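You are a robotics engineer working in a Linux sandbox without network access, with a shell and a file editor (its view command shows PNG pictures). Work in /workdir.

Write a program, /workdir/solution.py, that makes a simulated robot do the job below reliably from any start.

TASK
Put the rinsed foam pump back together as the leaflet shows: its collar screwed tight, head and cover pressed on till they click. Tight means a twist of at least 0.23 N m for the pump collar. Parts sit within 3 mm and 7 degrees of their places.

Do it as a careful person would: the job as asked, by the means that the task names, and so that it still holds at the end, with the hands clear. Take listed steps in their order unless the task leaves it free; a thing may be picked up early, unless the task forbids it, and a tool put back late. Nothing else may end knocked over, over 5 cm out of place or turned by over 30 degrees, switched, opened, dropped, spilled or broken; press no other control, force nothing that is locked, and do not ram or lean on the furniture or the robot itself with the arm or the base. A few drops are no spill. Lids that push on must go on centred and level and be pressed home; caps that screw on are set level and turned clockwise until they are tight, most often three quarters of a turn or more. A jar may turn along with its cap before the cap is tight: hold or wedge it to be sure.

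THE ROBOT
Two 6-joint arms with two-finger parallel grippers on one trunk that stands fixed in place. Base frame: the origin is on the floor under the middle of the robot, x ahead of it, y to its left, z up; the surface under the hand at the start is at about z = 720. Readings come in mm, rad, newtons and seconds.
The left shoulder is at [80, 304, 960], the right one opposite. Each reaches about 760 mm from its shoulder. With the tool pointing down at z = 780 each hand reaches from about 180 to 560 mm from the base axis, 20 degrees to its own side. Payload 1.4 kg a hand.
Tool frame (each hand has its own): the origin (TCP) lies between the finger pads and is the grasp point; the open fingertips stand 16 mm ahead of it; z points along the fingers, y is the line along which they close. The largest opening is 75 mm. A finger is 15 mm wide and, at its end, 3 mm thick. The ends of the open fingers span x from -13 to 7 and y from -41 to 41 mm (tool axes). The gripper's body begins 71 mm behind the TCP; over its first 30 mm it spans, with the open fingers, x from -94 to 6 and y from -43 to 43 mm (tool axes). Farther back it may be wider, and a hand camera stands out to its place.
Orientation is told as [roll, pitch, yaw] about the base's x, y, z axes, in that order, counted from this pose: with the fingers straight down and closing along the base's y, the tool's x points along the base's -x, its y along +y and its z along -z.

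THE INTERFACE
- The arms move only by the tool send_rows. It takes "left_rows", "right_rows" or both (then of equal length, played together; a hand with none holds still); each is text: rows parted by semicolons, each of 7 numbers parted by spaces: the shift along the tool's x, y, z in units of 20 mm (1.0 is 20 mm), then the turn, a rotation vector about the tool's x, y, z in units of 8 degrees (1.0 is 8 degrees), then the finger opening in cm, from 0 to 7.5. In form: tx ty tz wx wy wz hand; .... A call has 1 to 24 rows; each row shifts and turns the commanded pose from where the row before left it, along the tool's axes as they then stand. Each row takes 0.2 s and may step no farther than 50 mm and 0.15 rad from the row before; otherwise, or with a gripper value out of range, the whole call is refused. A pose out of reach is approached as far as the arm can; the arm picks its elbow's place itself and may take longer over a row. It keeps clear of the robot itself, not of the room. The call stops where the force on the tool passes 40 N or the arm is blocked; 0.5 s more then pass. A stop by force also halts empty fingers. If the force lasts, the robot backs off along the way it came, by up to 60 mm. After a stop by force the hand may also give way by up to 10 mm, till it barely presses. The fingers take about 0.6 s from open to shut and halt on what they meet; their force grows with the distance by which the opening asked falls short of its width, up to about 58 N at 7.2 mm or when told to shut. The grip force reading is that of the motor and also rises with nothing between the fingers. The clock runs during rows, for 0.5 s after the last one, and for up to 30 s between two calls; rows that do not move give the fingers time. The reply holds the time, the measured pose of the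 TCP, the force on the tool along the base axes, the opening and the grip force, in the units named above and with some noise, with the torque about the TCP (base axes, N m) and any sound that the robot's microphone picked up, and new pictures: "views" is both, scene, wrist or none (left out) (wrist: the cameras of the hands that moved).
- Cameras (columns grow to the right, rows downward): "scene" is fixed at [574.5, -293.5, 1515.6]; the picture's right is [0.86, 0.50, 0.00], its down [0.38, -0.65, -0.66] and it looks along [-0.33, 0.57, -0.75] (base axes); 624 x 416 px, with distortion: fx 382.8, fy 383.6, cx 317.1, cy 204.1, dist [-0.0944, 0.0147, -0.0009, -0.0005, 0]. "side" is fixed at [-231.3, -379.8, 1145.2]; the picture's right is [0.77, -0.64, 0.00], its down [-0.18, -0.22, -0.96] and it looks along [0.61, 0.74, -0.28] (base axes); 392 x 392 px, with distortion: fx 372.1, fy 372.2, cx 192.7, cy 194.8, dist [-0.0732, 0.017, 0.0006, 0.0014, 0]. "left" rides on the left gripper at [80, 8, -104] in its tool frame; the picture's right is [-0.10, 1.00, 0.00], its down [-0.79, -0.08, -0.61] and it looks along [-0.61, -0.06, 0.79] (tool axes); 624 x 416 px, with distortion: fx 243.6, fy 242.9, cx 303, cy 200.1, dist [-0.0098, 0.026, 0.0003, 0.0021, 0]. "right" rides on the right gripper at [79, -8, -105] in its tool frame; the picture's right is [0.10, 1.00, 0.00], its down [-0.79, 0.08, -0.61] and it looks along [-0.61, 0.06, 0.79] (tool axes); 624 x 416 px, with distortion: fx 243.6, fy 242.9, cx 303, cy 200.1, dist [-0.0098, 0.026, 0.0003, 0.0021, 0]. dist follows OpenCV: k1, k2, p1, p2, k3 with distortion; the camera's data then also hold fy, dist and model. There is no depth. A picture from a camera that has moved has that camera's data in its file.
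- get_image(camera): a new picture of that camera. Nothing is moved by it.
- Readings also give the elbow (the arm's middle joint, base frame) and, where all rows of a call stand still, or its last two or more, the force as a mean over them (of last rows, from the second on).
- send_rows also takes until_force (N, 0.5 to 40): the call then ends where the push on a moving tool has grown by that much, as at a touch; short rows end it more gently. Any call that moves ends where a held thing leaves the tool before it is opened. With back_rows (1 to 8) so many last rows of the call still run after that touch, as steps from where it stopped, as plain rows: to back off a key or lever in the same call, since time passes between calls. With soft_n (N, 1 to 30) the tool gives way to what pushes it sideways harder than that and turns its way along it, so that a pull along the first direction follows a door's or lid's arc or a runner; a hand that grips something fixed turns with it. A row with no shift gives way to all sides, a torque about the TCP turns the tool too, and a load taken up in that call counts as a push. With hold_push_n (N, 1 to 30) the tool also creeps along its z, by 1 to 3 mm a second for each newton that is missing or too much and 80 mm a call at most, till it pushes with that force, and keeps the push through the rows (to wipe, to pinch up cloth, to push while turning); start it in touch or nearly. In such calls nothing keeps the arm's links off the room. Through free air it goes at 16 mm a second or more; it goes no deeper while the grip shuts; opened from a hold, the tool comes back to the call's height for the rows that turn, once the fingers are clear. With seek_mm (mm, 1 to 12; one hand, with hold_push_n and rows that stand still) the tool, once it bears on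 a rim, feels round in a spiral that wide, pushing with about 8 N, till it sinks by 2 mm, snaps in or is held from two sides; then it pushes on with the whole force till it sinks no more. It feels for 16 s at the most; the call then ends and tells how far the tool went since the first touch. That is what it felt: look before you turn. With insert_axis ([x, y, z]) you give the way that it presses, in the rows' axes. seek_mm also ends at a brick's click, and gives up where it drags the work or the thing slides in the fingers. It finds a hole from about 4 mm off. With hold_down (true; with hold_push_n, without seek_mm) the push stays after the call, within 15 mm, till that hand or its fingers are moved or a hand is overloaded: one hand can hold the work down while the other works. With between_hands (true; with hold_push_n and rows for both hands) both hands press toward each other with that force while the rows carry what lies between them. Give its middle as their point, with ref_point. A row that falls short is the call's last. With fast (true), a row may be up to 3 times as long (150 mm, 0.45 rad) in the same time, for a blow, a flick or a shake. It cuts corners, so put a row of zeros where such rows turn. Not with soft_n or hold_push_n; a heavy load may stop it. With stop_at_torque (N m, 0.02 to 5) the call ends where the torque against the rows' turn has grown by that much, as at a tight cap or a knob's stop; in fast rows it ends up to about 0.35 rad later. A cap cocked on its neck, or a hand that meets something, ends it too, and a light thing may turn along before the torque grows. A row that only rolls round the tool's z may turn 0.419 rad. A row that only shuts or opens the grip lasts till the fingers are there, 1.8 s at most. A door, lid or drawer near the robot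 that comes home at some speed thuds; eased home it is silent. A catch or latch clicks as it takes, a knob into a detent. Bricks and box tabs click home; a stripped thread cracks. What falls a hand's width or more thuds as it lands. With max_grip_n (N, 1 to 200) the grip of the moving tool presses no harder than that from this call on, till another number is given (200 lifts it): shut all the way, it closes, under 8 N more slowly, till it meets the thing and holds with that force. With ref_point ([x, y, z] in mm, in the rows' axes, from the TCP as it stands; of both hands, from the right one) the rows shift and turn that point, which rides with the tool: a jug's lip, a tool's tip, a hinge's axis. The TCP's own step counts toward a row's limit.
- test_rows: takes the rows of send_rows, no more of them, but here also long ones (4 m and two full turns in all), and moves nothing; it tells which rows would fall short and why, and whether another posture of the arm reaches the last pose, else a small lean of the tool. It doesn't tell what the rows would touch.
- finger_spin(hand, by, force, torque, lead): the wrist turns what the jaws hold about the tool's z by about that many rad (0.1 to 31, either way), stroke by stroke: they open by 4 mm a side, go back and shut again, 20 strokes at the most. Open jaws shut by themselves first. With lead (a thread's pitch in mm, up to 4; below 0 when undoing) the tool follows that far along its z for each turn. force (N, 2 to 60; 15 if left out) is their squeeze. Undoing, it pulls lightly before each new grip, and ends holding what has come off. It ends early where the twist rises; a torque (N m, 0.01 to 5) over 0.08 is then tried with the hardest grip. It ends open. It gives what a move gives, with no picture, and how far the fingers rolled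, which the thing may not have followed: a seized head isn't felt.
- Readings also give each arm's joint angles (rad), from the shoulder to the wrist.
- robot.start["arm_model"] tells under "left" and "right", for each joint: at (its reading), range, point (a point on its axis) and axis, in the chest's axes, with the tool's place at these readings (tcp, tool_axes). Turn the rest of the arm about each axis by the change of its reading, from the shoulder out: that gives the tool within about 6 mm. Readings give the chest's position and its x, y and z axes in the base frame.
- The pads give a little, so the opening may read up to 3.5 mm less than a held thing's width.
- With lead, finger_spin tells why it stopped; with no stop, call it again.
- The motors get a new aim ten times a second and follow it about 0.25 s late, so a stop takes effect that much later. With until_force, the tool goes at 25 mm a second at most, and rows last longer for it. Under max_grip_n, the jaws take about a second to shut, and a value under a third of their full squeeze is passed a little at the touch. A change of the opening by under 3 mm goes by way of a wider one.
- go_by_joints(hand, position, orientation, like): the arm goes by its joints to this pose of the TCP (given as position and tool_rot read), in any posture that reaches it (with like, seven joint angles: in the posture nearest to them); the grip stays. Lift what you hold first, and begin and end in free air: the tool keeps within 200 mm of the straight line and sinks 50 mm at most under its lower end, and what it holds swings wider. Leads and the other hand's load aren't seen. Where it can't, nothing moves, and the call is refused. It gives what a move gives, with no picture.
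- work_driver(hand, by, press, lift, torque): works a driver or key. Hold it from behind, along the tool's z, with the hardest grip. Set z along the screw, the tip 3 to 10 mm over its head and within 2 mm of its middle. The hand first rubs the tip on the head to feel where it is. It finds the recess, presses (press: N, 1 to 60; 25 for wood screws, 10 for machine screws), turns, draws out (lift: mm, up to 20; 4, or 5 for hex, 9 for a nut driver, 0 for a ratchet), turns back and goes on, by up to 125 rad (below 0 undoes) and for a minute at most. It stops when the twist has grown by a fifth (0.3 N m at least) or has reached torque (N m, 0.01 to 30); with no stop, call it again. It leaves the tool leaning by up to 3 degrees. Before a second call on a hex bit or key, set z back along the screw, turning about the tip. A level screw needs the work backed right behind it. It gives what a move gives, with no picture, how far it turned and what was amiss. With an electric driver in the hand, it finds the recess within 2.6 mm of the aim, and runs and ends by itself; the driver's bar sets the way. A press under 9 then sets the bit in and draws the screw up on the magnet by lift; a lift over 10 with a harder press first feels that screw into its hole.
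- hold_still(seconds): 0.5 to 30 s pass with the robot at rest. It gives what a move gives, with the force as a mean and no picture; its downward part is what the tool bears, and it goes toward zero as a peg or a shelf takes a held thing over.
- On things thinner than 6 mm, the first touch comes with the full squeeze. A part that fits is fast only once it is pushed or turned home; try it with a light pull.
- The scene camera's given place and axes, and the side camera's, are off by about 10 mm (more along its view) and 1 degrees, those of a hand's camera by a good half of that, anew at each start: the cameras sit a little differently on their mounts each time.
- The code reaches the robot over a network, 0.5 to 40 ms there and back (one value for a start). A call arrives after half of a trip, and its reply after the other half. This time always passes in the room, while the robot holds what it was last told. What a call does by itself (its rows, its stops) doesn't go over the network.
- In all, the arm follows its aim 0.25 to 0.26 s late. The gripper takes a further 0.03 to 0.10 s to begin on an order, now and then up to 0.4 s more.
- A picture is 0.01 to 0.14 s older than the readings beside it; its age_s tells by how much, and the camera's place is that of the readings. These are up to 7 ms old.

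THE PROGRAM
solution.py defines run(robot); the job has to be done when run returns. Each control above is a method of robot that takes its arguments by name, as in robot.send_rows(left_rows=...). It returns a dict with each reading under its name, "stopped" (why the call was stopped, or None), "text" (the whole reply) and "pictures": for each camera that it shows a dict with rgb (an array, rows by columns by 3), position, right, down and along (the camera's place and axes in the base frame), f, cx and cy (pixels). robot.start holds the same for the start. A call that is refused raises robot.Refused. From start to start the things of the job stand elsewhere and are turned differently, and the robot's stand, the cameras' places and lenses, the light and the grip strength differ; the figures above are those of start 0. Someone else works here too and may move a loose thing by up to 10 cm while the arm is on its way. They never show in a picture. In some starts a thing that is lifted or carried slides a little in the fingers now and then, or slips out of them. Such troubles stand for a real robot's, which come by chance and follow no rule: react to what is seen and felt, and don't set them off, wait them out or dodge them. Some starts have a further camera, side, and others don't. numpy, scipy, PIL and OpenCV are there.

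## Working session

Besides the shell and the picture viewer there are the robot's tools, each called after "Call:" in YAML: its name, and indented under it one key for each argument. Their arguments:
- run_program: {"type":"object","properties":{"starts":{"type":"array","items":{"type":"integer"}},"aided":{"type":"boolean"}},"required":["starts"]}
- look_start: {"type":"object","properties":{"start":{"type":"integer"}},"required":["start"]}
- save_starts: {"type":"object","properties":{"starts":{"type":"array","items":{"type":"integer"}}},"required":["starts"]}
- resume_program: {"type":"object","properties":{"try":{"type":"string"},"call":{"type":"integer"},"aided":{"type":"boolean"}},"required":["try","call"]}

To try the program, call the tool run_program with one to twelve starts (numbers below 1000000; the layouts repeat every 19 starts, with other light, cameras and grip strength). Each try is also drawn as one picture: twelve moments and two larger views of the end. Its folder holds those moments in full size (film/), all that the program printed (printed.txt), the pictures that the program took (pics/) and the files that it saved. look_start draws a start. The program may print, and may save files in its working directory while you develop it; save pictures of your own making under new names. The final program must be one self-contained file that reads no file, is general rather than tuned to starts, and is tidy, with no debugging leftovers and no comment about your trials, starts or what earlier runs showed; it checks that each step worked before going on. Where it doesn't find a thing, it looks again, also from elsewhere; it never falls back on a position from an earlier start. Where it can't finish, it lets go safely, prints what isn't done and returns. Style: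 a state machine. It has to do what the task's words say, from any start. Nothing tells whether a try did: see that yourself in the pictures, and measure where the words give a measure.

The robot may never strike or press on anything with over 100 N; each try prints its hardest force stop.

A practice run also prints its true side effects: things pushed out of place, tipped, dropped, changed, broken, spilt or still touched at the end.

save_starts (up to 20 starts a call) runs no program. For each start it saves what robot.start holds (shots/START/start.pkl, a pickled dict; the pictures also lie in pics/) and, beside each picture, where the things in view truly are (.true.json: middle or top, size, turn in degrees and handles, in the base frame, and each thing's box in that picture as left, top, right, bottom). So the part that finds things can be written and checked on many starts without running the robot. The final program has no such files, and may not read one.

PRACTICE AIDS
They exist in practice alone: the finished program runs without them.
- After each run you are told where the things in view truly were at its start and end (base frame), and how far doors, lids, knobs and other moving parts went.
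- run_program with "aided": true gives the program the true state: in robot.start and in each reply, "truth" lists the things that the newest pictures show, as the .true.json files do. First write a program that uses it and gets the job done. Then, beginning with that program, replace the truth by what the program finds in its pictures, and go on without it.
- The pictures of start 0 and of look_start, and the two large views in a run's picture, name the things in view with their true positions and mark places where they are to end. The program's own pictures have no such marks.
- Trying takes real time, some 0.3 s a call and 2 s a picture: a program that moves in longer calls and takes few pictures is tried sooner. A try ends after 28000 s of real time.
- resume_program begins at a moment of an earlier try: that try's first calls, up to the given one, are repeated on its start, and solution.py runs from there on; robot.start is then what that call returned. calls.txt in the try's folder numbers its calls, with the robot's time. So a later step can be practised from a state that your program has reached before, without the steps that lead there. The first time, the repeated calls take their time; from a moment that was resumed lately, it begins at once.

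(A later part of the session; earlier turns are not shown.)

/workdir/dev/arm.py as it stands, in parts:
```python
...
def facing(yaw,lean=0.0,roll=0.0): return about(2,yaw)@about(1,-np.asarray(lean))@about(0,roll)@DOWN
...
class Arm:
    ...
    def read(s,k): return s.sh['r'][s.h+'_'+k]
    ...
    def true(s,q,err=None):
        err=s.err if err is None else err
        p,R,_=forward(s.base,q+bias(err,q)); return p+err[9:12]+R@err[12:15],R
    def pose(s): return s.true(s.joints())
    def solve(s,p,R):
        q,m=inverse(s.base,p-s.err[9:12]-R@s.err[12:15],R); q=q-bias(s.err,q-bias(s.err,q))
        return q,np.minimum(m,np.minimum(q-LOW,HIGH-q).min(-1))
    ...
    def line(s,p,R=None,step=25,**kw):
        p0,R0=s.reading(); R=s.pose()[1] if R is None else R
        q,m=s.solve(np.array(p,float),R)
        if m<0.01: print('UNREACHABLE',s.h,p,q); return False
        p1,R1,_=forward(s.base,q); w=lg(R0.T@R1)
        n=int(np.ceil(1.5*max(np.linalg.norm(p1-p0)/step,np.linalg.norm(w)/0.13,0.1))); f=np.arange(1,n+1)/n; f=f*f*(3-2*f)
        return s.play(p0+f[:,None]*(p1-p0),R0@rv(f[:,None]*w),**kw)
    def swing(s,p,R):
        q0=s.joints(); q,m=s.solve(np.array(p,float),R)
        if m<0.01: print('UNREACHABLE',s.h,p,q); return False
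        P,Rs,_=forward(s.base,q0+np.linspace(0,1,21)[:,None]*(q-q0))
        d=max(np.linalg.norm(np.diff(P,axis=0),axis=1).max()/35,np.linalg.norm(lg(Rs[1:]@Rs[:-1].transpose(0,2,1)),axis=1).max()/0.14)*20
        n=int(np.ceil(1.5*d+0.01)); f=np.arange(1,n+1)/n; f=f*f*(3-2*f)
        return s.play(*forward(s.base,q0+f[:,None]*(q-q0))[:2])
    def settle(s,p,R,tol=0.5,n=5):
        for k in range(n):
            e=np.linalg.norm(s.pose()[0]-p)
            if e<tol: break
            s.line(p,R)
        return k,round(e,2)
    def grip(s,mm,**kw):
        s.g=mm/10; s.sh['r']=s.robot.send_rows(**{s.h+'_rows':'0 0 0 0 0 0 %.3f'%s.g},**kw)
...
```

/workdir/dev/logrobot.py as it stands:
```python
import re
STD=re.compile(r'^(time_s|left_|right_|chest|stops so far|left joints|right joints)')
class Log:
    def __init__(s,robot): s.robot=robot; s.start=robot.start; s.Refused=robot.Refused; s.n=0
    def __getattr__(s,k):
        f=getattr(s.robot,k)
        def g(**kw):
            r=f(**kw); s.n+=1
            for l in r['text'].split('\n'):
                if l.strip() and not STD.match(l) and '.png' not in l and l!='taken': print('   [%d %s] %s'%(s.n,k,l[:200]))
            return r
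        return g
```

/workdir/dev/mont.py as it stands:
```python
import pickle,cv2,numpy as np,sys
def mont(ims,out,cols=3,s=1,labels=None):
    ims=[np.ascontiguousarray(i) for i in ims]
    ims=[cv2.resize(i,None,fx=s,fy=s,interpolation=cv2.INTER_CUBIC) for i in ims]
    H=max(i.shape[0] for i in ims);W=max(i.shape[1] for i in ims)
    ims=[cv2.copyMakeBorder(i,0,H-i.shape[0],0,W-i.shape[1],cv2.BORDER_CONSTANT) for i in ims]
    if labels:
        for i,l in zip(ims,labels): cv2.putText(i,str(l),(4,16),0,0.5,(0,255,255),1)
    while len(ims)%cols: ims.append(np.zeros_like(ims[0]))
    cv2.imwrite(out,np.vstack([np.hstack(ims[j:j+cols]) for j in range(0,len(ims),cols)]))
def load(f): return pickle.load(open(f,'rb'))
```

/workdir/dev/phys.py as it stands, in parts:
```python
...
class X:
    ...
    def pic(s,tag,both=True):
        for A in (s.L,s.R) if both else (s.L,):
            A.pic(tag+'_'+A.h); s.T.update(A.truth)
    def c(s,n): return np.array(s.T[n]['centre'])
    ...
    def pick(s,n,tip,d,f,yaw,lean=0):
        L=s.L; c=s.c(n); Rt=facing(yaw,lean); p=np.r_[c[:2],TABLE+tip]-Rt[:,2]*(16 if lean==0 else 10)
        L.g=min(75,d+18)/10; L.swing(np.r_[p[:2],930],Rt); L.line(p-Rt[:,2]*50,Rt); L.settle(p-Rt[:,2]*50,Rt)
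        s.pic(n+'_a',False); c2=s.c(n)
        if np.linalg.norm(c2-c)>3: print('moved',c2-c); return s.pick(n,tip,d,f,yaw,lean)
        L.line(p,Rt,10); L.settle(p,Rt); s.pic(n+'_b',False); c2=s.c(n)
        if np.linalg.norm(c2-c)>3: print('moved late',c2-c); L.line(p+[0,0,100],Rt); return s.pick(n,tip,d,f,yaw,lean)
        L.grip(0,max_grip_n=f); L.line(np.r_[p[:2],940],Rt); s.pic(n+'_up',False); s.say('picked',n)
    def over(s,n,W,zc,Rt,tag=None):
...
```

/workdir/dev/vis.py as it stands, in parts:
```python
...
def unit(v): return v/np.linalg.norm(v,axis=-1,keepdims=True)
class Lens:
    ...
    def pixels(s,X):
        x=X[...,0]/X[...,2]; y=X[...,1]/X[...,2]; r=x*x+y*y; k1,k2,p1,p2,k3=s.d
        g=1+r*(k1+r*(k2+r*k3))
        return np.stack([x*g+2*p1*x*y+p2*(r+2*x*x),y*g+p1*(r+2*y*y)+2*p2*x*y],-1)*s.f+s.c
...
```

View /workdir/pics/m.png

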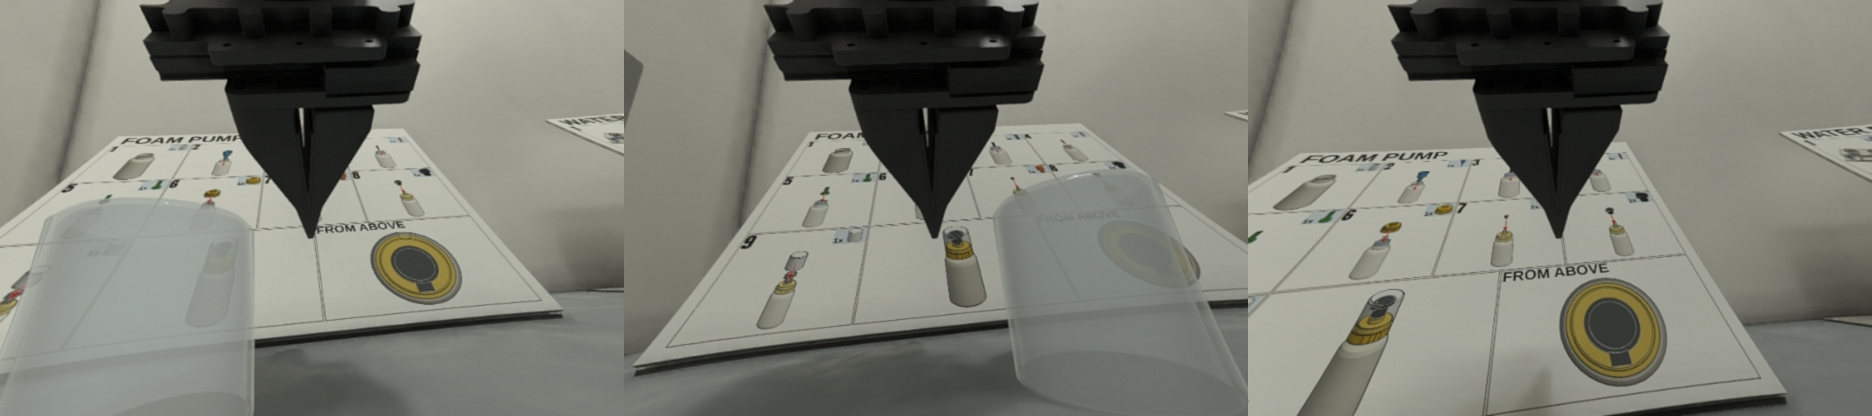

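```bash
cd /workdir; cat > dev/crop.py <<'EOF'
import sys; sys.path.insert(0,'/workdir/dev')
from mont import *; from vis import Lens
def crop(f,name,w,dy=0,dx=0,size=400):
    d=load(f); p=d['pic']; t=[t for t in d['truth'] if t['name'].endswith(name)][0]
    R=np.array([p['right'],p['down'],p['along']]).T; u=Lens(p).pixels((np.array(t['centre'])-p['position'])@R)
    if name=='collar':
        r,g,b=p['rgb'].astype(float).transpose(2,0,1); m=((g-b)/(r+g+b+30)>0.13)&(g>0.66*r)&(r>g)
        n,lab,st,ce=cv2.connectedComponentsWithStats(m.astype(np.uint8)); u=ce[1+st[1:,4].argmax()]
    cx,cy=int(u[0])+dx,int(u[1])+dy
    im=cv2.copyMakeBorder(p['rgb'][:,:,::-1],200,200,200,200,0)[cy+200-w:cy+200+w,cx+200-w:cx+200+w][::-1,::-1]
    return cv2.resize((255*(im/255.)**0.7).astype(np.uint8),(size,size),interpolation=cv2.INTER_CUBIC)
EOF
python3 - <<'EOF'
import sys; sys.path.insert(0,'dev')
from crop import *
ims=[crop(f'runs/004_start0/collar{i}.pkl','collar',55) for i in range(3)]
ims+=[crop('runs/015_start13/collar_in_left.pkl','collar',45),crop('runs/017_start13/head_over_left.pkl','collar',50),crop('runs/017_start13/head_over_right.pkl','collar',35,18),crop('runs/017_start13/head_in_right.pkl','collar',35,12),crop('runs/017_start13/head_in_left.pkl','collar',50)]
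mont(ims,'pics/m.png',4,1)
EOF
```

```text
(no output)
```

View /workdir/pics/m.png

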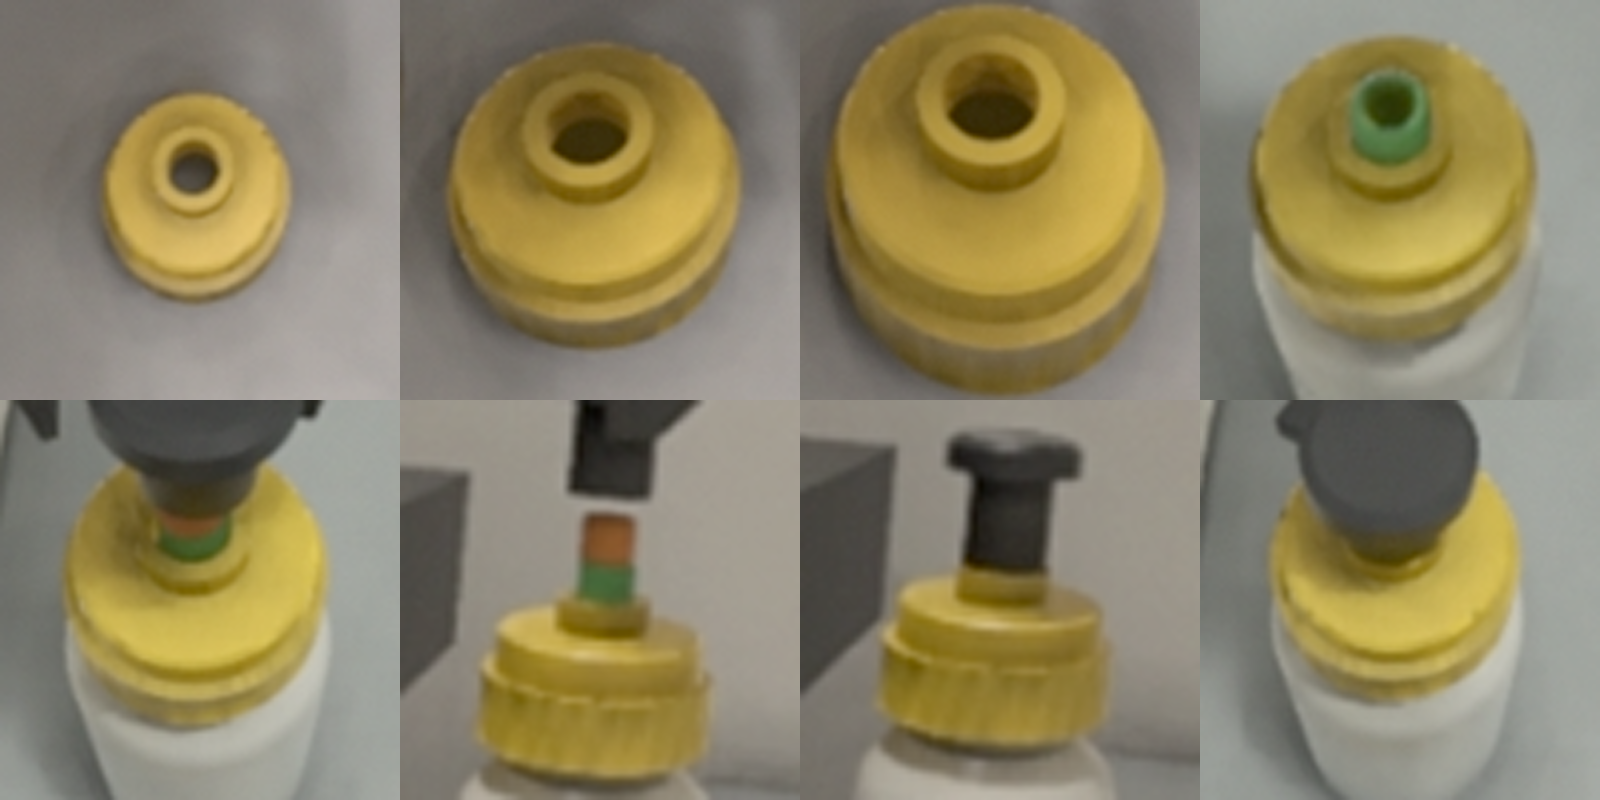

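```bash
cd /workdir; cat > solution.py <<'EOF'
import sys; sys.path.insert(0,'/workdir/dev')
from phys import *
from logrobot import Log
def run(robot):
    robot=Log(robot); x=X(robot); L,R=x.L,x.R; L.g=0
    R.swing([260,-300,980],facing(0.2,0.1))
    n=unit(np.array([-265,0,193.])); up=np.array([n[2],0,-n[0]]); ey=np.array([0,1.,0])
    for tag,f,y in (('p4',.78,60),('p3',.78,160),('p2',.78,262),('p5',.47,362),('p6',.47,262),('p7',.47,160),('p8',.47,60),('final',.19,230),('p9',.19,362)):
        S=np.array([541+192*f,y,720+265*f]); best=None
        for ang in np.radians(np.arange(-120,121,15)):
          for tilt in (0.5,0.35):
            d=-up*np.cos(ang)+ey*np.sin(ang)
            z=-n*np.cos(tilt)-d*np.sin(tilt); xx=d*np.cos(tilt)-n*np.sin(tilt); Rt=np.c_[xx,np.cross(z,xx),z]
            tip=S-d*45+n*18; p=tip-z*16; cam=p+Rt@[86,8,-113]; q,m=L.solve(p,Rt); q2,m2=L.solve(p+n*60,Rt)
            sc=min(m,m2,0.2)+tilt-0.02*abs(ang)
            if min(m,m2)>0.05 and cam[2]>815 and (best is None or sc>best[0]): best=sc,p,Rt
        if best is None: print('no',tag); continue
        _,p,Rt=best; L.swing(p+n*60,Rt); L.line(p,Rt); L.settle(p,Rt); L.pic(tag); L.line(p+n*60,Rt)
EOF
```

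```text
(no output)
```

Call:
run_program:
  starts: [13]
  aided: true

```text
start 13: the program ran to its end; ended at 76 s after 74 calls; force stops 0; side effects: none; picture: runs/022_start13/film.png
truly, at the start (base frame, mm): pump bottle middle [230.0, 228.0, 779.0], turned 161.0 degrees; pump barrel middle [400.0, 55.0, 732.0], turned -56.0 degrees; pump spring middle [331.0, 457.0, 738.0], turned 136.0 degrees; valve pin middle [272.0, 333.0, 748.0], turned -86.0 degrees; pump piston middle [331.0, 152.0, 743.0], turned 58.0 degrees; foam mesh middle [339.0, 267.0, 730.0], turned -160.0 degrees; pump collar middle [270.0, 16.0, 735.0], turned 43.0 degrees; pump head middle [218.0, 119.0, 734.0], turned 162.0 degrees; pump cover middle [453.0, 211.0, 747.0], turned -68.0 degrees; parts holder middle [317.0, 336.0, 762.0], turned -86.0 degrees; filter housing middle [305.0, -145.0, 785.0], turned -90.0 degrees; filter housing middle [393.0, -145.0, 785.0], turned -90.0 degrees; filter housing middle [481.0, -145.0, 785.0], turned -90.0 degrees; sediment cartridge middle [305.0, -240.0, 777.0], turned -90.0 degrees; drip grid middle [227.0, -200.0, 733.0], turned -90.0 degrees; carbon cartridge middle [393.0, -240.0, 777.0], turned -90.0 degrees
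truly, at the end (base frame, mm): pump bottle middle [230.0, 228.0, 779.0], turned 161.0 degrees; pump barrel middle [400.0, 55.0, 732.0], turned -56.0 degrees; pump spring middle [331.0, 457.0, 738.0], turned 136.0 degrees; valve pin middle [272.0, 333.0, 748.0], turned -86.0 degrees; pump piston middle [331.0, 152.0, 743.0], turned 58.0 degrees; foam mesh middle [339.0, 267.0, 730.0], turned -160.0 degrees; pump collar middle [270.0, 16.0, 735.0], turned 43.0 degrees; pump head middle [218.0, 119.0, 734.0], turned 162.0 degrees; pump cover middle [453.0, 211.0, 747.0], turned -68.0 degrees; parts holder middle [317.0, 336.0, 762.0], turned -86.0 degrees; sediment cartridge middle [305.0, -240.0, 777.0], turned -90.0 degrees; leaflet middle [654.0, 214.0, 853.0], turned -90.0 degrees; filter housing middle [305.0, -145.0, 785.0], turned -90.0 degrees; carbon cartridge middle [393.0, -240.0, 777.0], turned -90.0 degrees; seal ring middle [245.0, -352.0, 734.0], turned -90.0 degrees; drip grid middle [227.0, -200.0, 733.0], turned -90.0 degrees
```

```bash
cd /workdir; python3 - <<'EOF'
import sys,glob; sys.path.insert(0,'dev')
from mont import *; from vis import *
n=unit(np.array([-265,0,193.])); up=np.array([n[2],0,-n[0]]); ey=np.array([0,1.,0]); ims=[];lab=[]
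for tag,f,y in (('p4',.78,60),('p3',.78,160),('p2',.78,262),('p5',.47,362),('p6',.47,262),('p7',.47,160),('p8',.47,60),('final',.19,230),('p9',.19,362)):
    try: p=load(f'runs/022_start13/{tag}.pkl')['pic']
    except: continue
    S=np.array([541+192*f,y,720+265*f]); t=np.arange(-60,60,0.25); X=S-t[None,:,None]*ey-t[:,None,None]*up
    R=np.array([p['right'],p['down'],p['along']]).T; uv=Lens(p).pixels((X-p['position'])@R).astype(np.float32)
    ims.append(cv2.remap(p['rgb'][:,:,::-1],uv,None,cv2.INTER_CUBIC)); lab.append(tag)
mont(ims,'pics/m.png',3,1,lab)
EOF
```

```text
(no output)
```

View /workdir/pics/m.png

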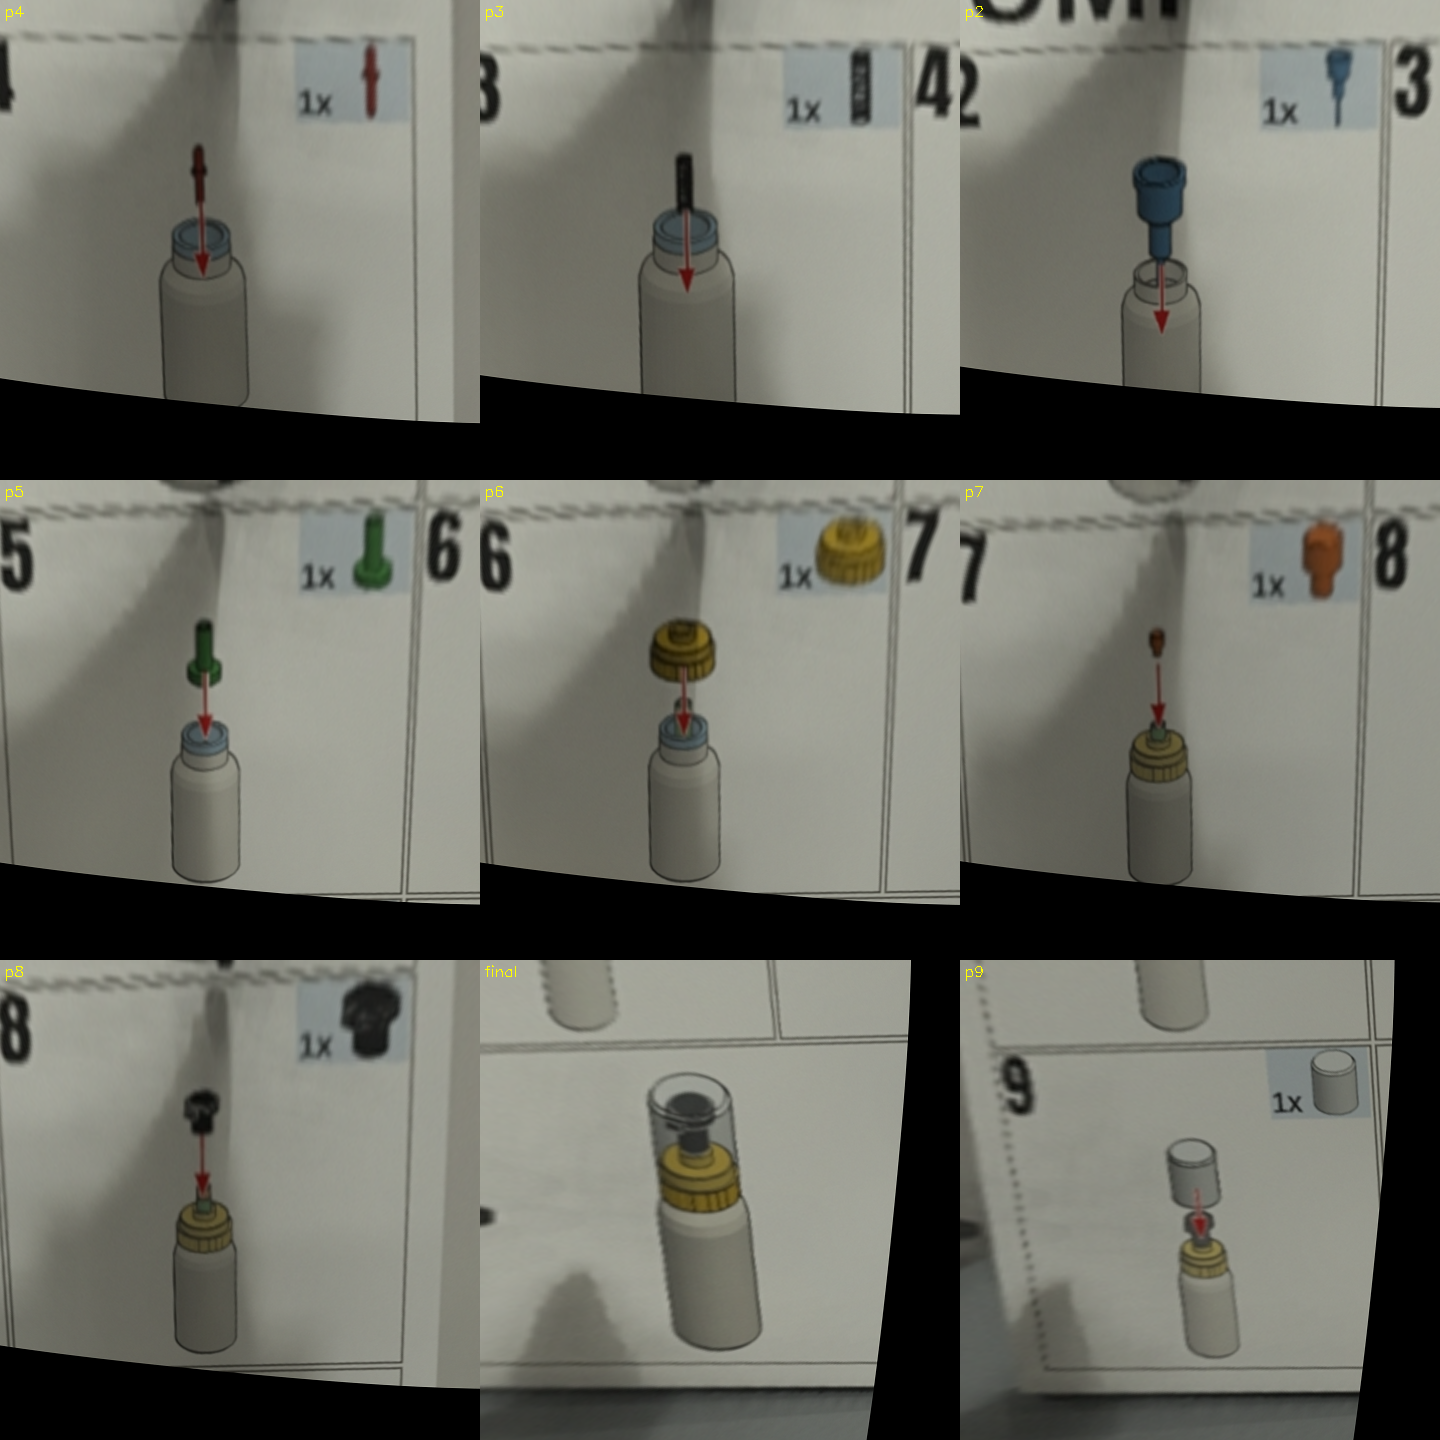

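```bash
cd /workdir; python3 - <<'EOF'
import sys,glob; sys.path.insert(0,'dev')
from mont import *; from vis import *
n=unit(np.array([-265,0,193.])); up=np.array([n[2],0,-n[0]]); ey=np.array([0,1.,0]); ims=[];lab=[]
for tag,f,y,cx,cy,sh in (('p6',.47,262,204,300,0),('p7',.47,160,199,310,0),('p8',.47,60,204,300,0),('final',.19,230,224,252,0.125)):
    p=load(f'runs/022_start13/{tag}.pkl')['pic']; k=0.06 if tag!='final' else 0.08
    S=np.array([541+192*f,y,720+265*f]); tx=(cx-240)/4+np.arange(-200,200)*k; ty=(cy-240)/4+np.arange(-460,460)*k
    X=S-(tx[None,:,None]+sh*(ty-ty.mean())[:,None,None])*ey-ty[:,None,None]*up
    R=np.array([p['right'],p['down'],p['along']]).T; uv=Lens(p).pixels((X-p['position'])@R).astype(np.float32)
    im=cv2.remap(p['rgb'][:,:,::-1],uv,None,cv2.INTER_CUBIC); im=np.clip(im*1.5,0,255).astype(np.uint8)
    for yy in range(0,920,50): cv2.line(im,(0,yy),(20,yy),(0,0,255),1); cv2.putText(im,str(yy),(22,yy+4),0,0.4,(0,0,255),1)
    ims.append(im); lab.append(tag)
mont(ims,'pics/m.png',4,1,lab)
EOF
```

```text
(no output)
```

View /workdir/pics/m.png

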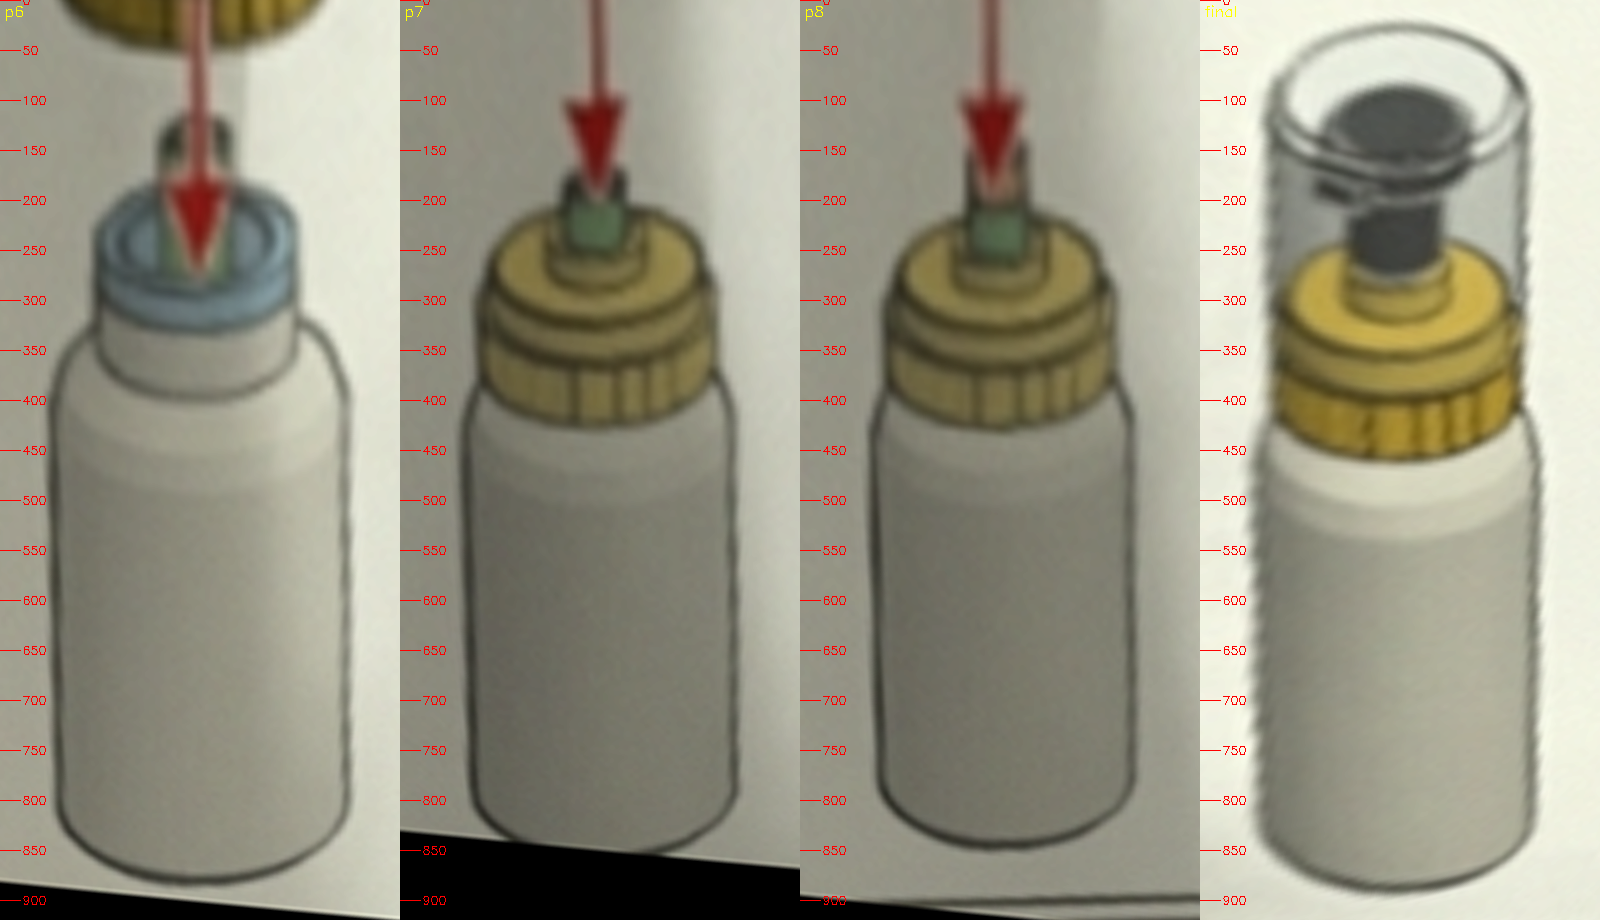

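```bash
cd /workdir; cut -c1-190 runs/014_start13/printed.txt | head -24; echo; cut -c1-190 runs/015_start13/printed.txt | head -24; grep -v '^import\|^from' runs/013_start13/solution.py | tail -12 | cut -c1-260;  cut -c1-190 runs/013_start13/printed.txt | tail -14
```

```text
[228.38 227.51 863.8 ] [0.58, 0.68, 12.01] 0.04 [228.0, 228.0, 861.0] 55.0 [229.0, 226.0, 779.0] 165.0 None []
[232.65 224.91 850.83] [-0.52, -0.86, 7.6] 0.05 [233.0, 226.0, 847.0] 23.0 [234.0, 227.0, 779.0] 160.0 None []
[233.1  223.52 849.66] [0.61, -0.68, 10.62] 0.02 [233.0, 226.0, 847.0] -9.0 [234.0, 226.0, 779.0] 158.0 None []
[234.78 226.15 849.31] [-0.13, 0.38, 10.89] -0.02 [234.0, 227.0, 846.0] -41.0 [233.0, 227.0, 779.0] 156.0 None []
[234.9  224.89 849.2 ] [0.16, 0.06, 12.15] 0.01 [234.0, 227.0, 846.0] -73.0 [234.0, 228.0, 779.0] 155.0 None []
[235.76 223.48 848.7 ] [0.15, 0.31, 10.78] -0.02 [236.0, 227.0, 846.0] -105.0 [236.0, 228.0, 779.0] 150.0 None []
[236.59 222.69 848.34] [-0.2, -0.17, 11.5] -0.01 [238.0, 226.0, 846.0] -137.0 [238.0, 227.0, 779.0] 144.0 None []
[238.6  227.29 843.01] [-0.49, 0.35, 10.73] 0.0 [238.0, 228.0, 845.0] -168.0 [238.0, 228.0, 779.0] 141.0 None []
[239.54 226.23 842.78] [-0.93, 0.15, 11.59] -0.06 [239.0, 228.0, 845.0] 160.0 [239.0, 228.0, 779.0] 140.0 None []
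[240.01 226.22 842.29] [0.36, 0.34, 10.83] -0.01 [240.0, 230.0, 844.0] 128.0 [240.0, 230.0, 779.0] 135.0 None []
[243.   225.51 841.78] [1.2, 0.09, 11.11] 0.03 [244.0, 229.0, 844.0] 96.0 [245.0, 230.0, 779.0] 125.0 None []
[246.48 227.98 834.99] [-0.89, 1.03, 22.74] 0.14 [246.0, 229.0, 844.0] 65.0 [246.0, 229.0, 779.0] 95.0 None []
[249.67 224.17 834.87] [0.28, -0.64, 25.54] 0.12 [249.0, 226.0, 844.0] 33.0 [250.0, 226.0, 779.0] 65.0 None []
[248.97 219.58 834.26] [-0.15, -3.07, 26.34] 0.11 [250.0, 221.0, 844.0] 1.0 [250.0, 221.0, 779.0] 42.0 None []
[247.24 221.18 834.64] [-3.23, -3.63, 26.3] 0.16 [248.0, 223.0, 844.0] -31.0 [248.0, 223.0, 779.0] 11.0 None []

[231.   225.02 851.27] [-0.5, 0.5, 1.0] 0.03 -0.03 yaw -52.1 [231.0, 226.0, 848.0] 39.0 [231.0, 226.0, 780.0] 165.0 234.0 None []
[233.56 222.33 849.55] [0.4, -0.1, 10.6] 0.06 0.0 yaw -108.0 [234.0, 224.0, 847.0] -17.0 [235.0, 224.0, 779.0] 164.0 179.0 None []
[238.4  220.46 847.64] [-0.3, -0.4, 10.0] 0.0 0.01 yaw -114.5 [239.0, 224.0, 845.0] -144.0 [239.0, 224.0, 779.0] 155.0 61.0 None []
[241.24 223.1  848.22] [-1.1, 0.0, 9.8] 0.03 -0.01 yaw -26.7 [240.0, 225.0, 845.0] 176.0 [239.0, 225.0, 779.0] 153.0 23.0 None []
held 57.2 [-0.3, -1.6, 0.8]
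[241.85 231.6  920.21] [1.6, 4.6, -0.5] 0.5 -0.45 yaw -31.1 [241.0, 234.0, 916.0] 172.0 [241.0, 236.0, 851.0] 152.0 20.0 None []
[241.85 231.6  920.21] [1.8, 4.6, -1.0] 0.53 -0.5 yaw -31.1 [241.0, 234.0, 916.0] 172.0 [241.0, 236.0, 851.0] 152.0 20.0 None []
   [-0.78  0.51 -4.94] [-2.4, 1.4, -2.1]  
   [-0.19 -0.13 -5.64] [-0.6, 0.6, -0.5]  
   [ 0.32  0.36 -9.23] [-3.3, 0.6, -2.1]  
   [  0.63  -0.07 -11.31] [1.0, -0.4, -1.4]  
tight t 379.0 tcp [240.13 224.6  917.88] F [-0.2, -0.1, -1.4] Mz 0.04 gap 65.7 [] None [('collar', [241.0, 225.0, 845.0], 0, 170.0), ('piston', [241.0, 225.0, 844.0], 0, 28.0), ('bottle', [2
def run(robot):
    x=X(robot); L,R=x.L,x.R; L.g=0
    x.pic('t0'); x.say('start','collar','bottle')
    for k in range(7):
        x.sh['r']=r=robot.send_rows(left_rows=';'.join(['0 0 0 0 0 1 0']*2+['0 0 0 0 0 0 0']*2),hold_push_n=10,max_grip_n=200)
        x.pic('tmp'); x.say('turn','collar','bottle')
    print(r['text'])
left_elbow: [37.7, 310.6, 1221.3]
right_position: [266.1, 44.6, 937.4]
right_tool_rot: [0.103, -1.018, 1.519]
right_ft_force: [-0.3, -0.8, 0.7]
right_mean force: [-0.19, -0.47, 0.41]
right_ft_torque: [-0.02, 0.0, -0.04]
right_finger_gap: 74.9
right_gripper_force: 0.0
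right_joint angles: [0.806, 0.049, 0.0, 2.222, 0.038, 0.887, -0.459]
right_elbow: [80.9, -273.7, 1224.4]
left joints allow a turn about the tool's z of: [0.524, -3.84]
chest position: [-0.2, -0.0, 960.0]
chest axes: [[1.0, 0.0, 0.0001], [0.0, 1.0, 0.0001], [-0.0001, -0.0001, 1.0]]
stops so far: 1, the hardest at 44 N
```

```bash
cd /workdir; cat > solution.py <<'EOF'
import sys; sys.path.insert(0,'/workdir/dev')
from phys import *
from logrobot import Log
import json,glob
def run(robot):
    robot=Log(robot); x=X(robot); L,R=x.L,x.R
    for f in glob.glob('/workdir/shots/13/pics/*.true.json'):
        for t in json.load(open(f))['things']: x.T.setdefault(t['name'].split()[-1],t)
    R.swing([260,-300,980],facing(0.2,0.1))
    Rt=facing(0.2); W=x.c('bottle')
    def log():
        x.pic('tmp',False); c,b=x.T['collar'],x.T['bottle']; print(L.pose()[0],L.read('ft_force'),L.read('ft_torque')[2],c['centre'],c['foot_top_z'],c['tilt'],b['centre'],b['yaw'],(c['yaw']-b['yaw'])%360)
    def turn(n,push):
        x.sh['r']=r=robot.send_rows(left_rows=';'.join(['0 0 0 0 0 1 0']*n+['0 0 0 0 0 0 0']*2),hold_push_n=push,max_grip_n=200); log()
    x.pick('collar',4,51,60,-0.6); L.line(np.r_[W[:2],930],Rt); R.swing([270,40,930],facing(1.6,1.0)); x.pic('tmp'); W=x.c('bottle'); x.over('collar',W,858,Rt,'bare_over')
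    p=L.pose()[0]
    for z in range(2,30,2):
        L.line(p-[0,0,z],Rt,3); log()
        if L.read('ft_force')[2]>5: break
    for j in range(6):
        turn(8,8); turn(8,8)
        p,Rt=L.pose(); L.line(p+[0,0,1],Rt); L.settle(p+[0,0,1],Rt); L.grip(66); x.pic('tmp',False); W=x.c('collar'); p=np.r_[W[:2],W[2]+5]; L.line(p,facing(0.2)); L.settle(p,facing(0.2)); L.grip(0)
    L.grip(70); L.line(L.pose()[0]+[0,0,40]); x.pic('bare_in')
EOF
```

```text
(no output)
```

Call:
run_program:
  starts: [13]
  aided: true

```text
start 13: the program ran to its end; ended at 174 s after 171 calls; force stops 0; side effects: none; picture: runs/023_start13/film.png
truly, at the start (base frame, mm): pump bottle middle [230.0, 228.0, 779.0], turned 161.0 degrees; pump barrel middle [400.0, 55.0, 732.0], turned -56.0 degrees; pump spring middle [331.0, 457.0, 738.0], turned 136.0 degrees; valve pin middle [272.0, 333.0, 748.0], turned -86.0 degrees; pump piston middle [331.0, 152.0, 743.0], turned 58.0 degrees; foam mesh middle [339.0, 267.0, 730.0], turned -160.0 degrees; pump collar middle [270.0, 16.0, 735.0], turned 43.0 degrees; pump head middle [218.0, 119.0, 734.0], turned 162.0 degrees; pump cover middle [453.0, 211.0, 747.0], turned -68.0 degrees; parts holder middle [317.0, 336.0, 762.0], turned -86.0 degrees; filter housing middle [305.0, -145.0, 785.0], turned -90.0 degrees; filter housing middle [393.0, -145.0, 785.0], turned -90.0 degrees; filter housing middle [481.0, -145.0, 785.0], turned -90.0 degrees; sediment cartridge middle [305.0, -240.0, 777.0], turned -90.0 degrees; drip grid middle [227.0, -200.0, 733.0], turned -90.0 degrees; carbon cartridge middle [393.0, -240.0, 777.0], turned -90.0 degrees
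truly, at the end (base frame, mm): pump bottle middle [252.0, 215.0, 779.0], turned -83.0 degrees; pump barrel middle [400.0, 55.0, 732.0], turned -56.0 degrees; pump spring middle [331.0, 457.0, 738.0], turned 136.0 degrees; valve pin middle [272.0, 333.0, 748.0], turned -86.0 degrees; pump piston middle [331.0, 152.0, 743.0], turned 58.0 degrees; foam mesh middle [339.0, 267.0, 730.0], turned -160.0 degrees; pump collar middle [252.0, 215.0, 841.0], turned 45.0 degrees; pump head middle [218.0, 119.0, 734.0], turned 162.0 degrees; pump cover middle [453.0, 211.0, 747.0], turned -68.0 degrees; parts holder middle [317.0, 336.0, 762.0], turned -86.0 degrees; filter housing middle [305.0, -145.0, 785.0], turned -90.0 degrees; filter housing middle [393.0, -145.0, 785.0], turned -90.0 degrees; filter housing middle [481.0, -145.0, 785.0], turned -90.0 degrees; drip grid middle [227.0, -200.0, 733.0], turned -90.0 degrees; sediment cartridge middle [305.0, -240.0, 777.0], turned -90.0 degrees; leaflet middle [637.0, 213.0, 853.0], turned -89.0 degrees
.0], 4, 42.0)]
over t 44.6 tcp [229.92 227.73 861.74] F [0.6, -0.8, 0.4] Mz 0.0 gap 49.0 [] None [('collar', [230.0, 227.0, 859.0], 0, 88.0)]
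[229.95 228.01 860.84] [-0.9, 0.2, 0.3] -0.01 [230.0, 228.0, 857.0] [842.0, 873.0] 0 [230.0, 228.0, 779.0] 161.0 287.0
[229.85 227.84 857.9 ] [-0.4, -0.3, 0.1] 0.0 [231.0, 228.0, 855.0] [840.0, 870.0] 0 [230.0, 228.0, 779.0] 161.0 288.0
[230.54 228.05 855.53] [2.5, -1.9, 0.0] 0.04 [231.0, 228.0, 852.0] [837.0, 867.0] 0 [230.0, 228.0, 779.0] 161.0 288.0
[230.07 228.02 853.81] [2.5, -0.8, 0.2] -0.01 [230.0, 227.0, 850.0] [835.0, 866.0] 1 [230.0, 228.0, 779.0] 161.0 288.0
[229.79 227.91 851.51] [-0.4, -0.2, 0.6] 0.02 [230.0, 228.0, 848.0] [833.0, 864.0] 0 [230.0, 228.0, 779.0] 161.0 287.0
[229.89 227.4  850.22] [-0.1, 1.3, 2.6] 0.01 [231.0, 228.0, 847.0] [832.0, 862.0] 0 [230.0, 228.0, 779.0] 161.0 287.0
[229.56 227.82 850.04] [-1.4, 0.6, 4.6] 0.0 [230.0, 228.0, 847.0] [832.0, 862.0] 0 [230.0, 228.0, 779.0] 161.0 287.0
[229.48 227.51 849.83] [-0.9, 0.7, 8.3] -0.04 [230.0, 228.0, 847.0] [832.0, 862.0] 0 [230.0, 228.0, 779.0] 161.0 287.0
[230.62 225.89 849.32] [0.3, 1.0, 10.2] 0.02 [231.0, 228.0, 846.0] [831.0, 862.0] 0 [230.0, 228.0, 779.0] 160.0 225.0
[230.94 223.   848.83] [0.5, 0.3, 10.6] 0.0 [232.0, 226.0, 846.0] [831.0, 861.0] 1 [232.0, 227.0, 779.0] 155.0 166.0
[234.52 224.91 850.03] [-0.5, 0.5, 9.3] 0.01 [233.0, 228.0, 845.0] [830.0, 861.0] 1 [233.0, 228.0, 779.0] 145.0 113.0
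[237.48 221.06 849.65] [0.2, -0.7, 8.0] -0.02 [239.0, 225.0, 845.0] [829.0, 860.0] 1 [239.0, 226.0, 779.0] 127.0 67.0
[241.59 223.02 849.15] [0.8, -0.5, 8.9] 0.0 [241.0, 225.0, 844.0] [829.0, 859.0] 0 [241.0, 225.0, 779.0] 122.0 8.0
[241.89 220.35 848.89] [-0.5, -0.7, 9.5] 0.0 [243.0, 224.0, 843.0] [828.0, 859.0] 0 [243.0, 224.0, 779.0] 117.0 310.0
[243.49 222.06 847.45] [-1.0, -1.2, 9.7] 0.04 [243.0, 224.0, 843.0] [827.0, 858.0] 0 [243.0, 224.0, 779.0] 112.0 252.0
[246.27 218.96 846.55] [0.3, 0.5, 10.0] 0.03 [247.0, 222.0, 842.0] [827.0, 858.0] 1 [248.0, 223.0, 779.0] 98.0 201.0
[251.77 218.15 845.94] [0.4, 0.3, 11.2] 0.01 [251.0, 220.0, 841.0] [826.0, 857.0] 0 [251.0, 220.0, 779.0] 87.0 149.0
[251.24 216.02 845.72] [0.4, -1.1, 9.1] 0.01 [252.0, 219.0, 841.0] [826.0, 856.0] 0 [252.0, 219.0, 779.0] 44.0 129.0
[253.74 215.66 845.89] [0.7, -1.0, 9.0] 0.07 [254.0, 217.0, 841.0] [826.0, 856.0] 0 [254.0, 217.0, 779.0] -18.0 128.0
[252.02 212.79 845.65] [-1.9, -0.7, 7.5] 0.03 [252.0, 215.0, 841.0] [826.0, 856.0] 0 [252.0, 215.0, 779.0] -82.0 128.0
```

```bash
cd /workdir; python3 - <<'EOF'
import sys; sys.path.insert(0,'dev')
from mont import *
for n in ('collar_over','collar_mid','collar_low'):
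    d=load(f'runs/012_start13/{n}_left.pkl'); print(n,d['r']['time_s'],[(t['name'],t['centre'],t['tilt']) for t in d['truth'] if t['name'].split()[-1] in('collar','bottle','piston','barrel')])
EOF
grep get_image runs/012_start13/calls.txt | tail -14; tail -12 runs/012_start13/printed.txt | cut -c1-200
cat > solution.py <<'EOF'
import sys; sys.path.insert(0,'/workdir/dev')
from phys import *
from logrobot import Log
import json,glob
def run(robot):
    robot=Log(robot); x=X(robot); L,R=x.L,x.R; L.g=0
    Rt=L.pose()[1]; Rt=facing(L.read('tool_rot')[2]); x.pic('tmp'); W=x.c('piston')
    def log():
        x.pic('tmp',False); c,b=x.T['collar'],x.T['bottle']; print(L.pose()[0],L.read('ft_force'),L.read('ft_torque')[2],c['centre'],c['foot_top_z'],c['tilt'],b['centre'],b['yaw'],(c['yaw']-b['yaw'])%360)
    def turn(n,push):
        x.sh['r']=r=robot.send_rows(left_rows=';'.join(['0 0 0 0 0 1 0']*n+['0 0 0 0 0 0 0']*2),hold_push_n=push,max_grip_n=200); log()
    x.over('collar',W,865,Rt); x.pic('tmp'); x.over('collar',x.c('barrel'),863,Rt)
    p=L.pose()[0]
    for z in range(2,30,2):
        L.line(p-[0,0,z],Rt,3); log()
        if L.read('ft_force')[2]>5: break
    for j in range(6):
        turn(8,8); turn(8,8)
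        p,Rt=L.pose(); L.line(p+[0,0,1],Rt); L.settle(p+[0,0,1],Rt); L.grip(66); x.pic('tmp',False); W=x.c('collar'); p=np.r_[W[:2],W[2]+5]; L.line(p,facing(0.2)); L.settle(p,facing(0.2)); L.grip(0)
    L.grip(70); L.line(L.pose()[0]+[0,0,40]); x.pic('collar_in')
EOF
```

```text
collar_over 282.2 [('pump bottle', [228.0, 227.0, 779.0], 0), ('pump barrel', [229.0, 226.0, 789.0], 0), ('pump piston', [229.0, 227.0, 845.0], 0), ('pump collar', [230.0, 228.0, 890.0], 0)]
collar_mid 290.0 [('pump bottle', [228.0, 227.0, 779.0], 0), ('pump barrel', [229.0, 226.0, 789.0], 0), ('pump piston', [229.0, 227.0, 845.0], 0), ('pump collar', [230.0, 228.0, 866.0], 0)]
collar_low 301.0 [('pump bottle', [229.0, 229.0, 779.0], 1), ('pump barrel', [229.0, 230.0, 789.0], 1), ('pump piston', [229.0, 230.0, 845.0], 1), ('pump collar', [230.0, 229.0, 847.0], 1)]
247 234.9 s get_image
256 250.5 s get_image
261 256.4 s get_image
268 262.1 s get_image
271 266.5 s get_image
274 273.6 s get_image
281 279.3 s get_image
286 282.2 s get_image
287 282.2 s get_image
288 282.2 s get_image
297 290.0 s get_image
298 290.0 s get_image
311 301.0 s get_image
312 301.0 s get_image
   [ 0.72 -0.62 -4.09] [0.2, 0.1, 1.0]  
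   [ 0.92 -0.21 -4.79] [0.4, -0.2, 1.0]  
   [ 0.73 -0.73 -4.99] [0.8, -0.2, 5.0]  
   [ 0.03 -0.41 -5.51] [1.9, -0.8, 8.5]  
   [ -2.23   0.62 -13.31] [-2.5, -0.1, 7.9]  
   [ -0.71   0.58 -18.95] [-2.5, 1.5, 2.1]  
   [ -1.01   0.45 -18.83] [0.3, 0.3, -0.1]  
   [ -0.91   0.56 -18.73] [-0.8, -0.2, -1.2]  
   [ -0.61   0.05 -18.82] [-0.3, 0.5, -0.6]  
   [ -0.22   0.67 -19.01] [-0.6, -0.1, 3.1]  
   [ -0.31   0.36 -19.21] [-0.4, 0.6, 7.5]  
low t 301.0 tcp [229.34 228.43 849.82] F [-0.4, 0.6, 7.5] Mz 0.01 gap 50.1 [] None [('collar', [230.0, 229.0, 847.0], 1, 86.0), ('bottle', [229.0, 229.0, 779.0], 1, 165.0), ('piston', [229.0, 230.0, 8
```

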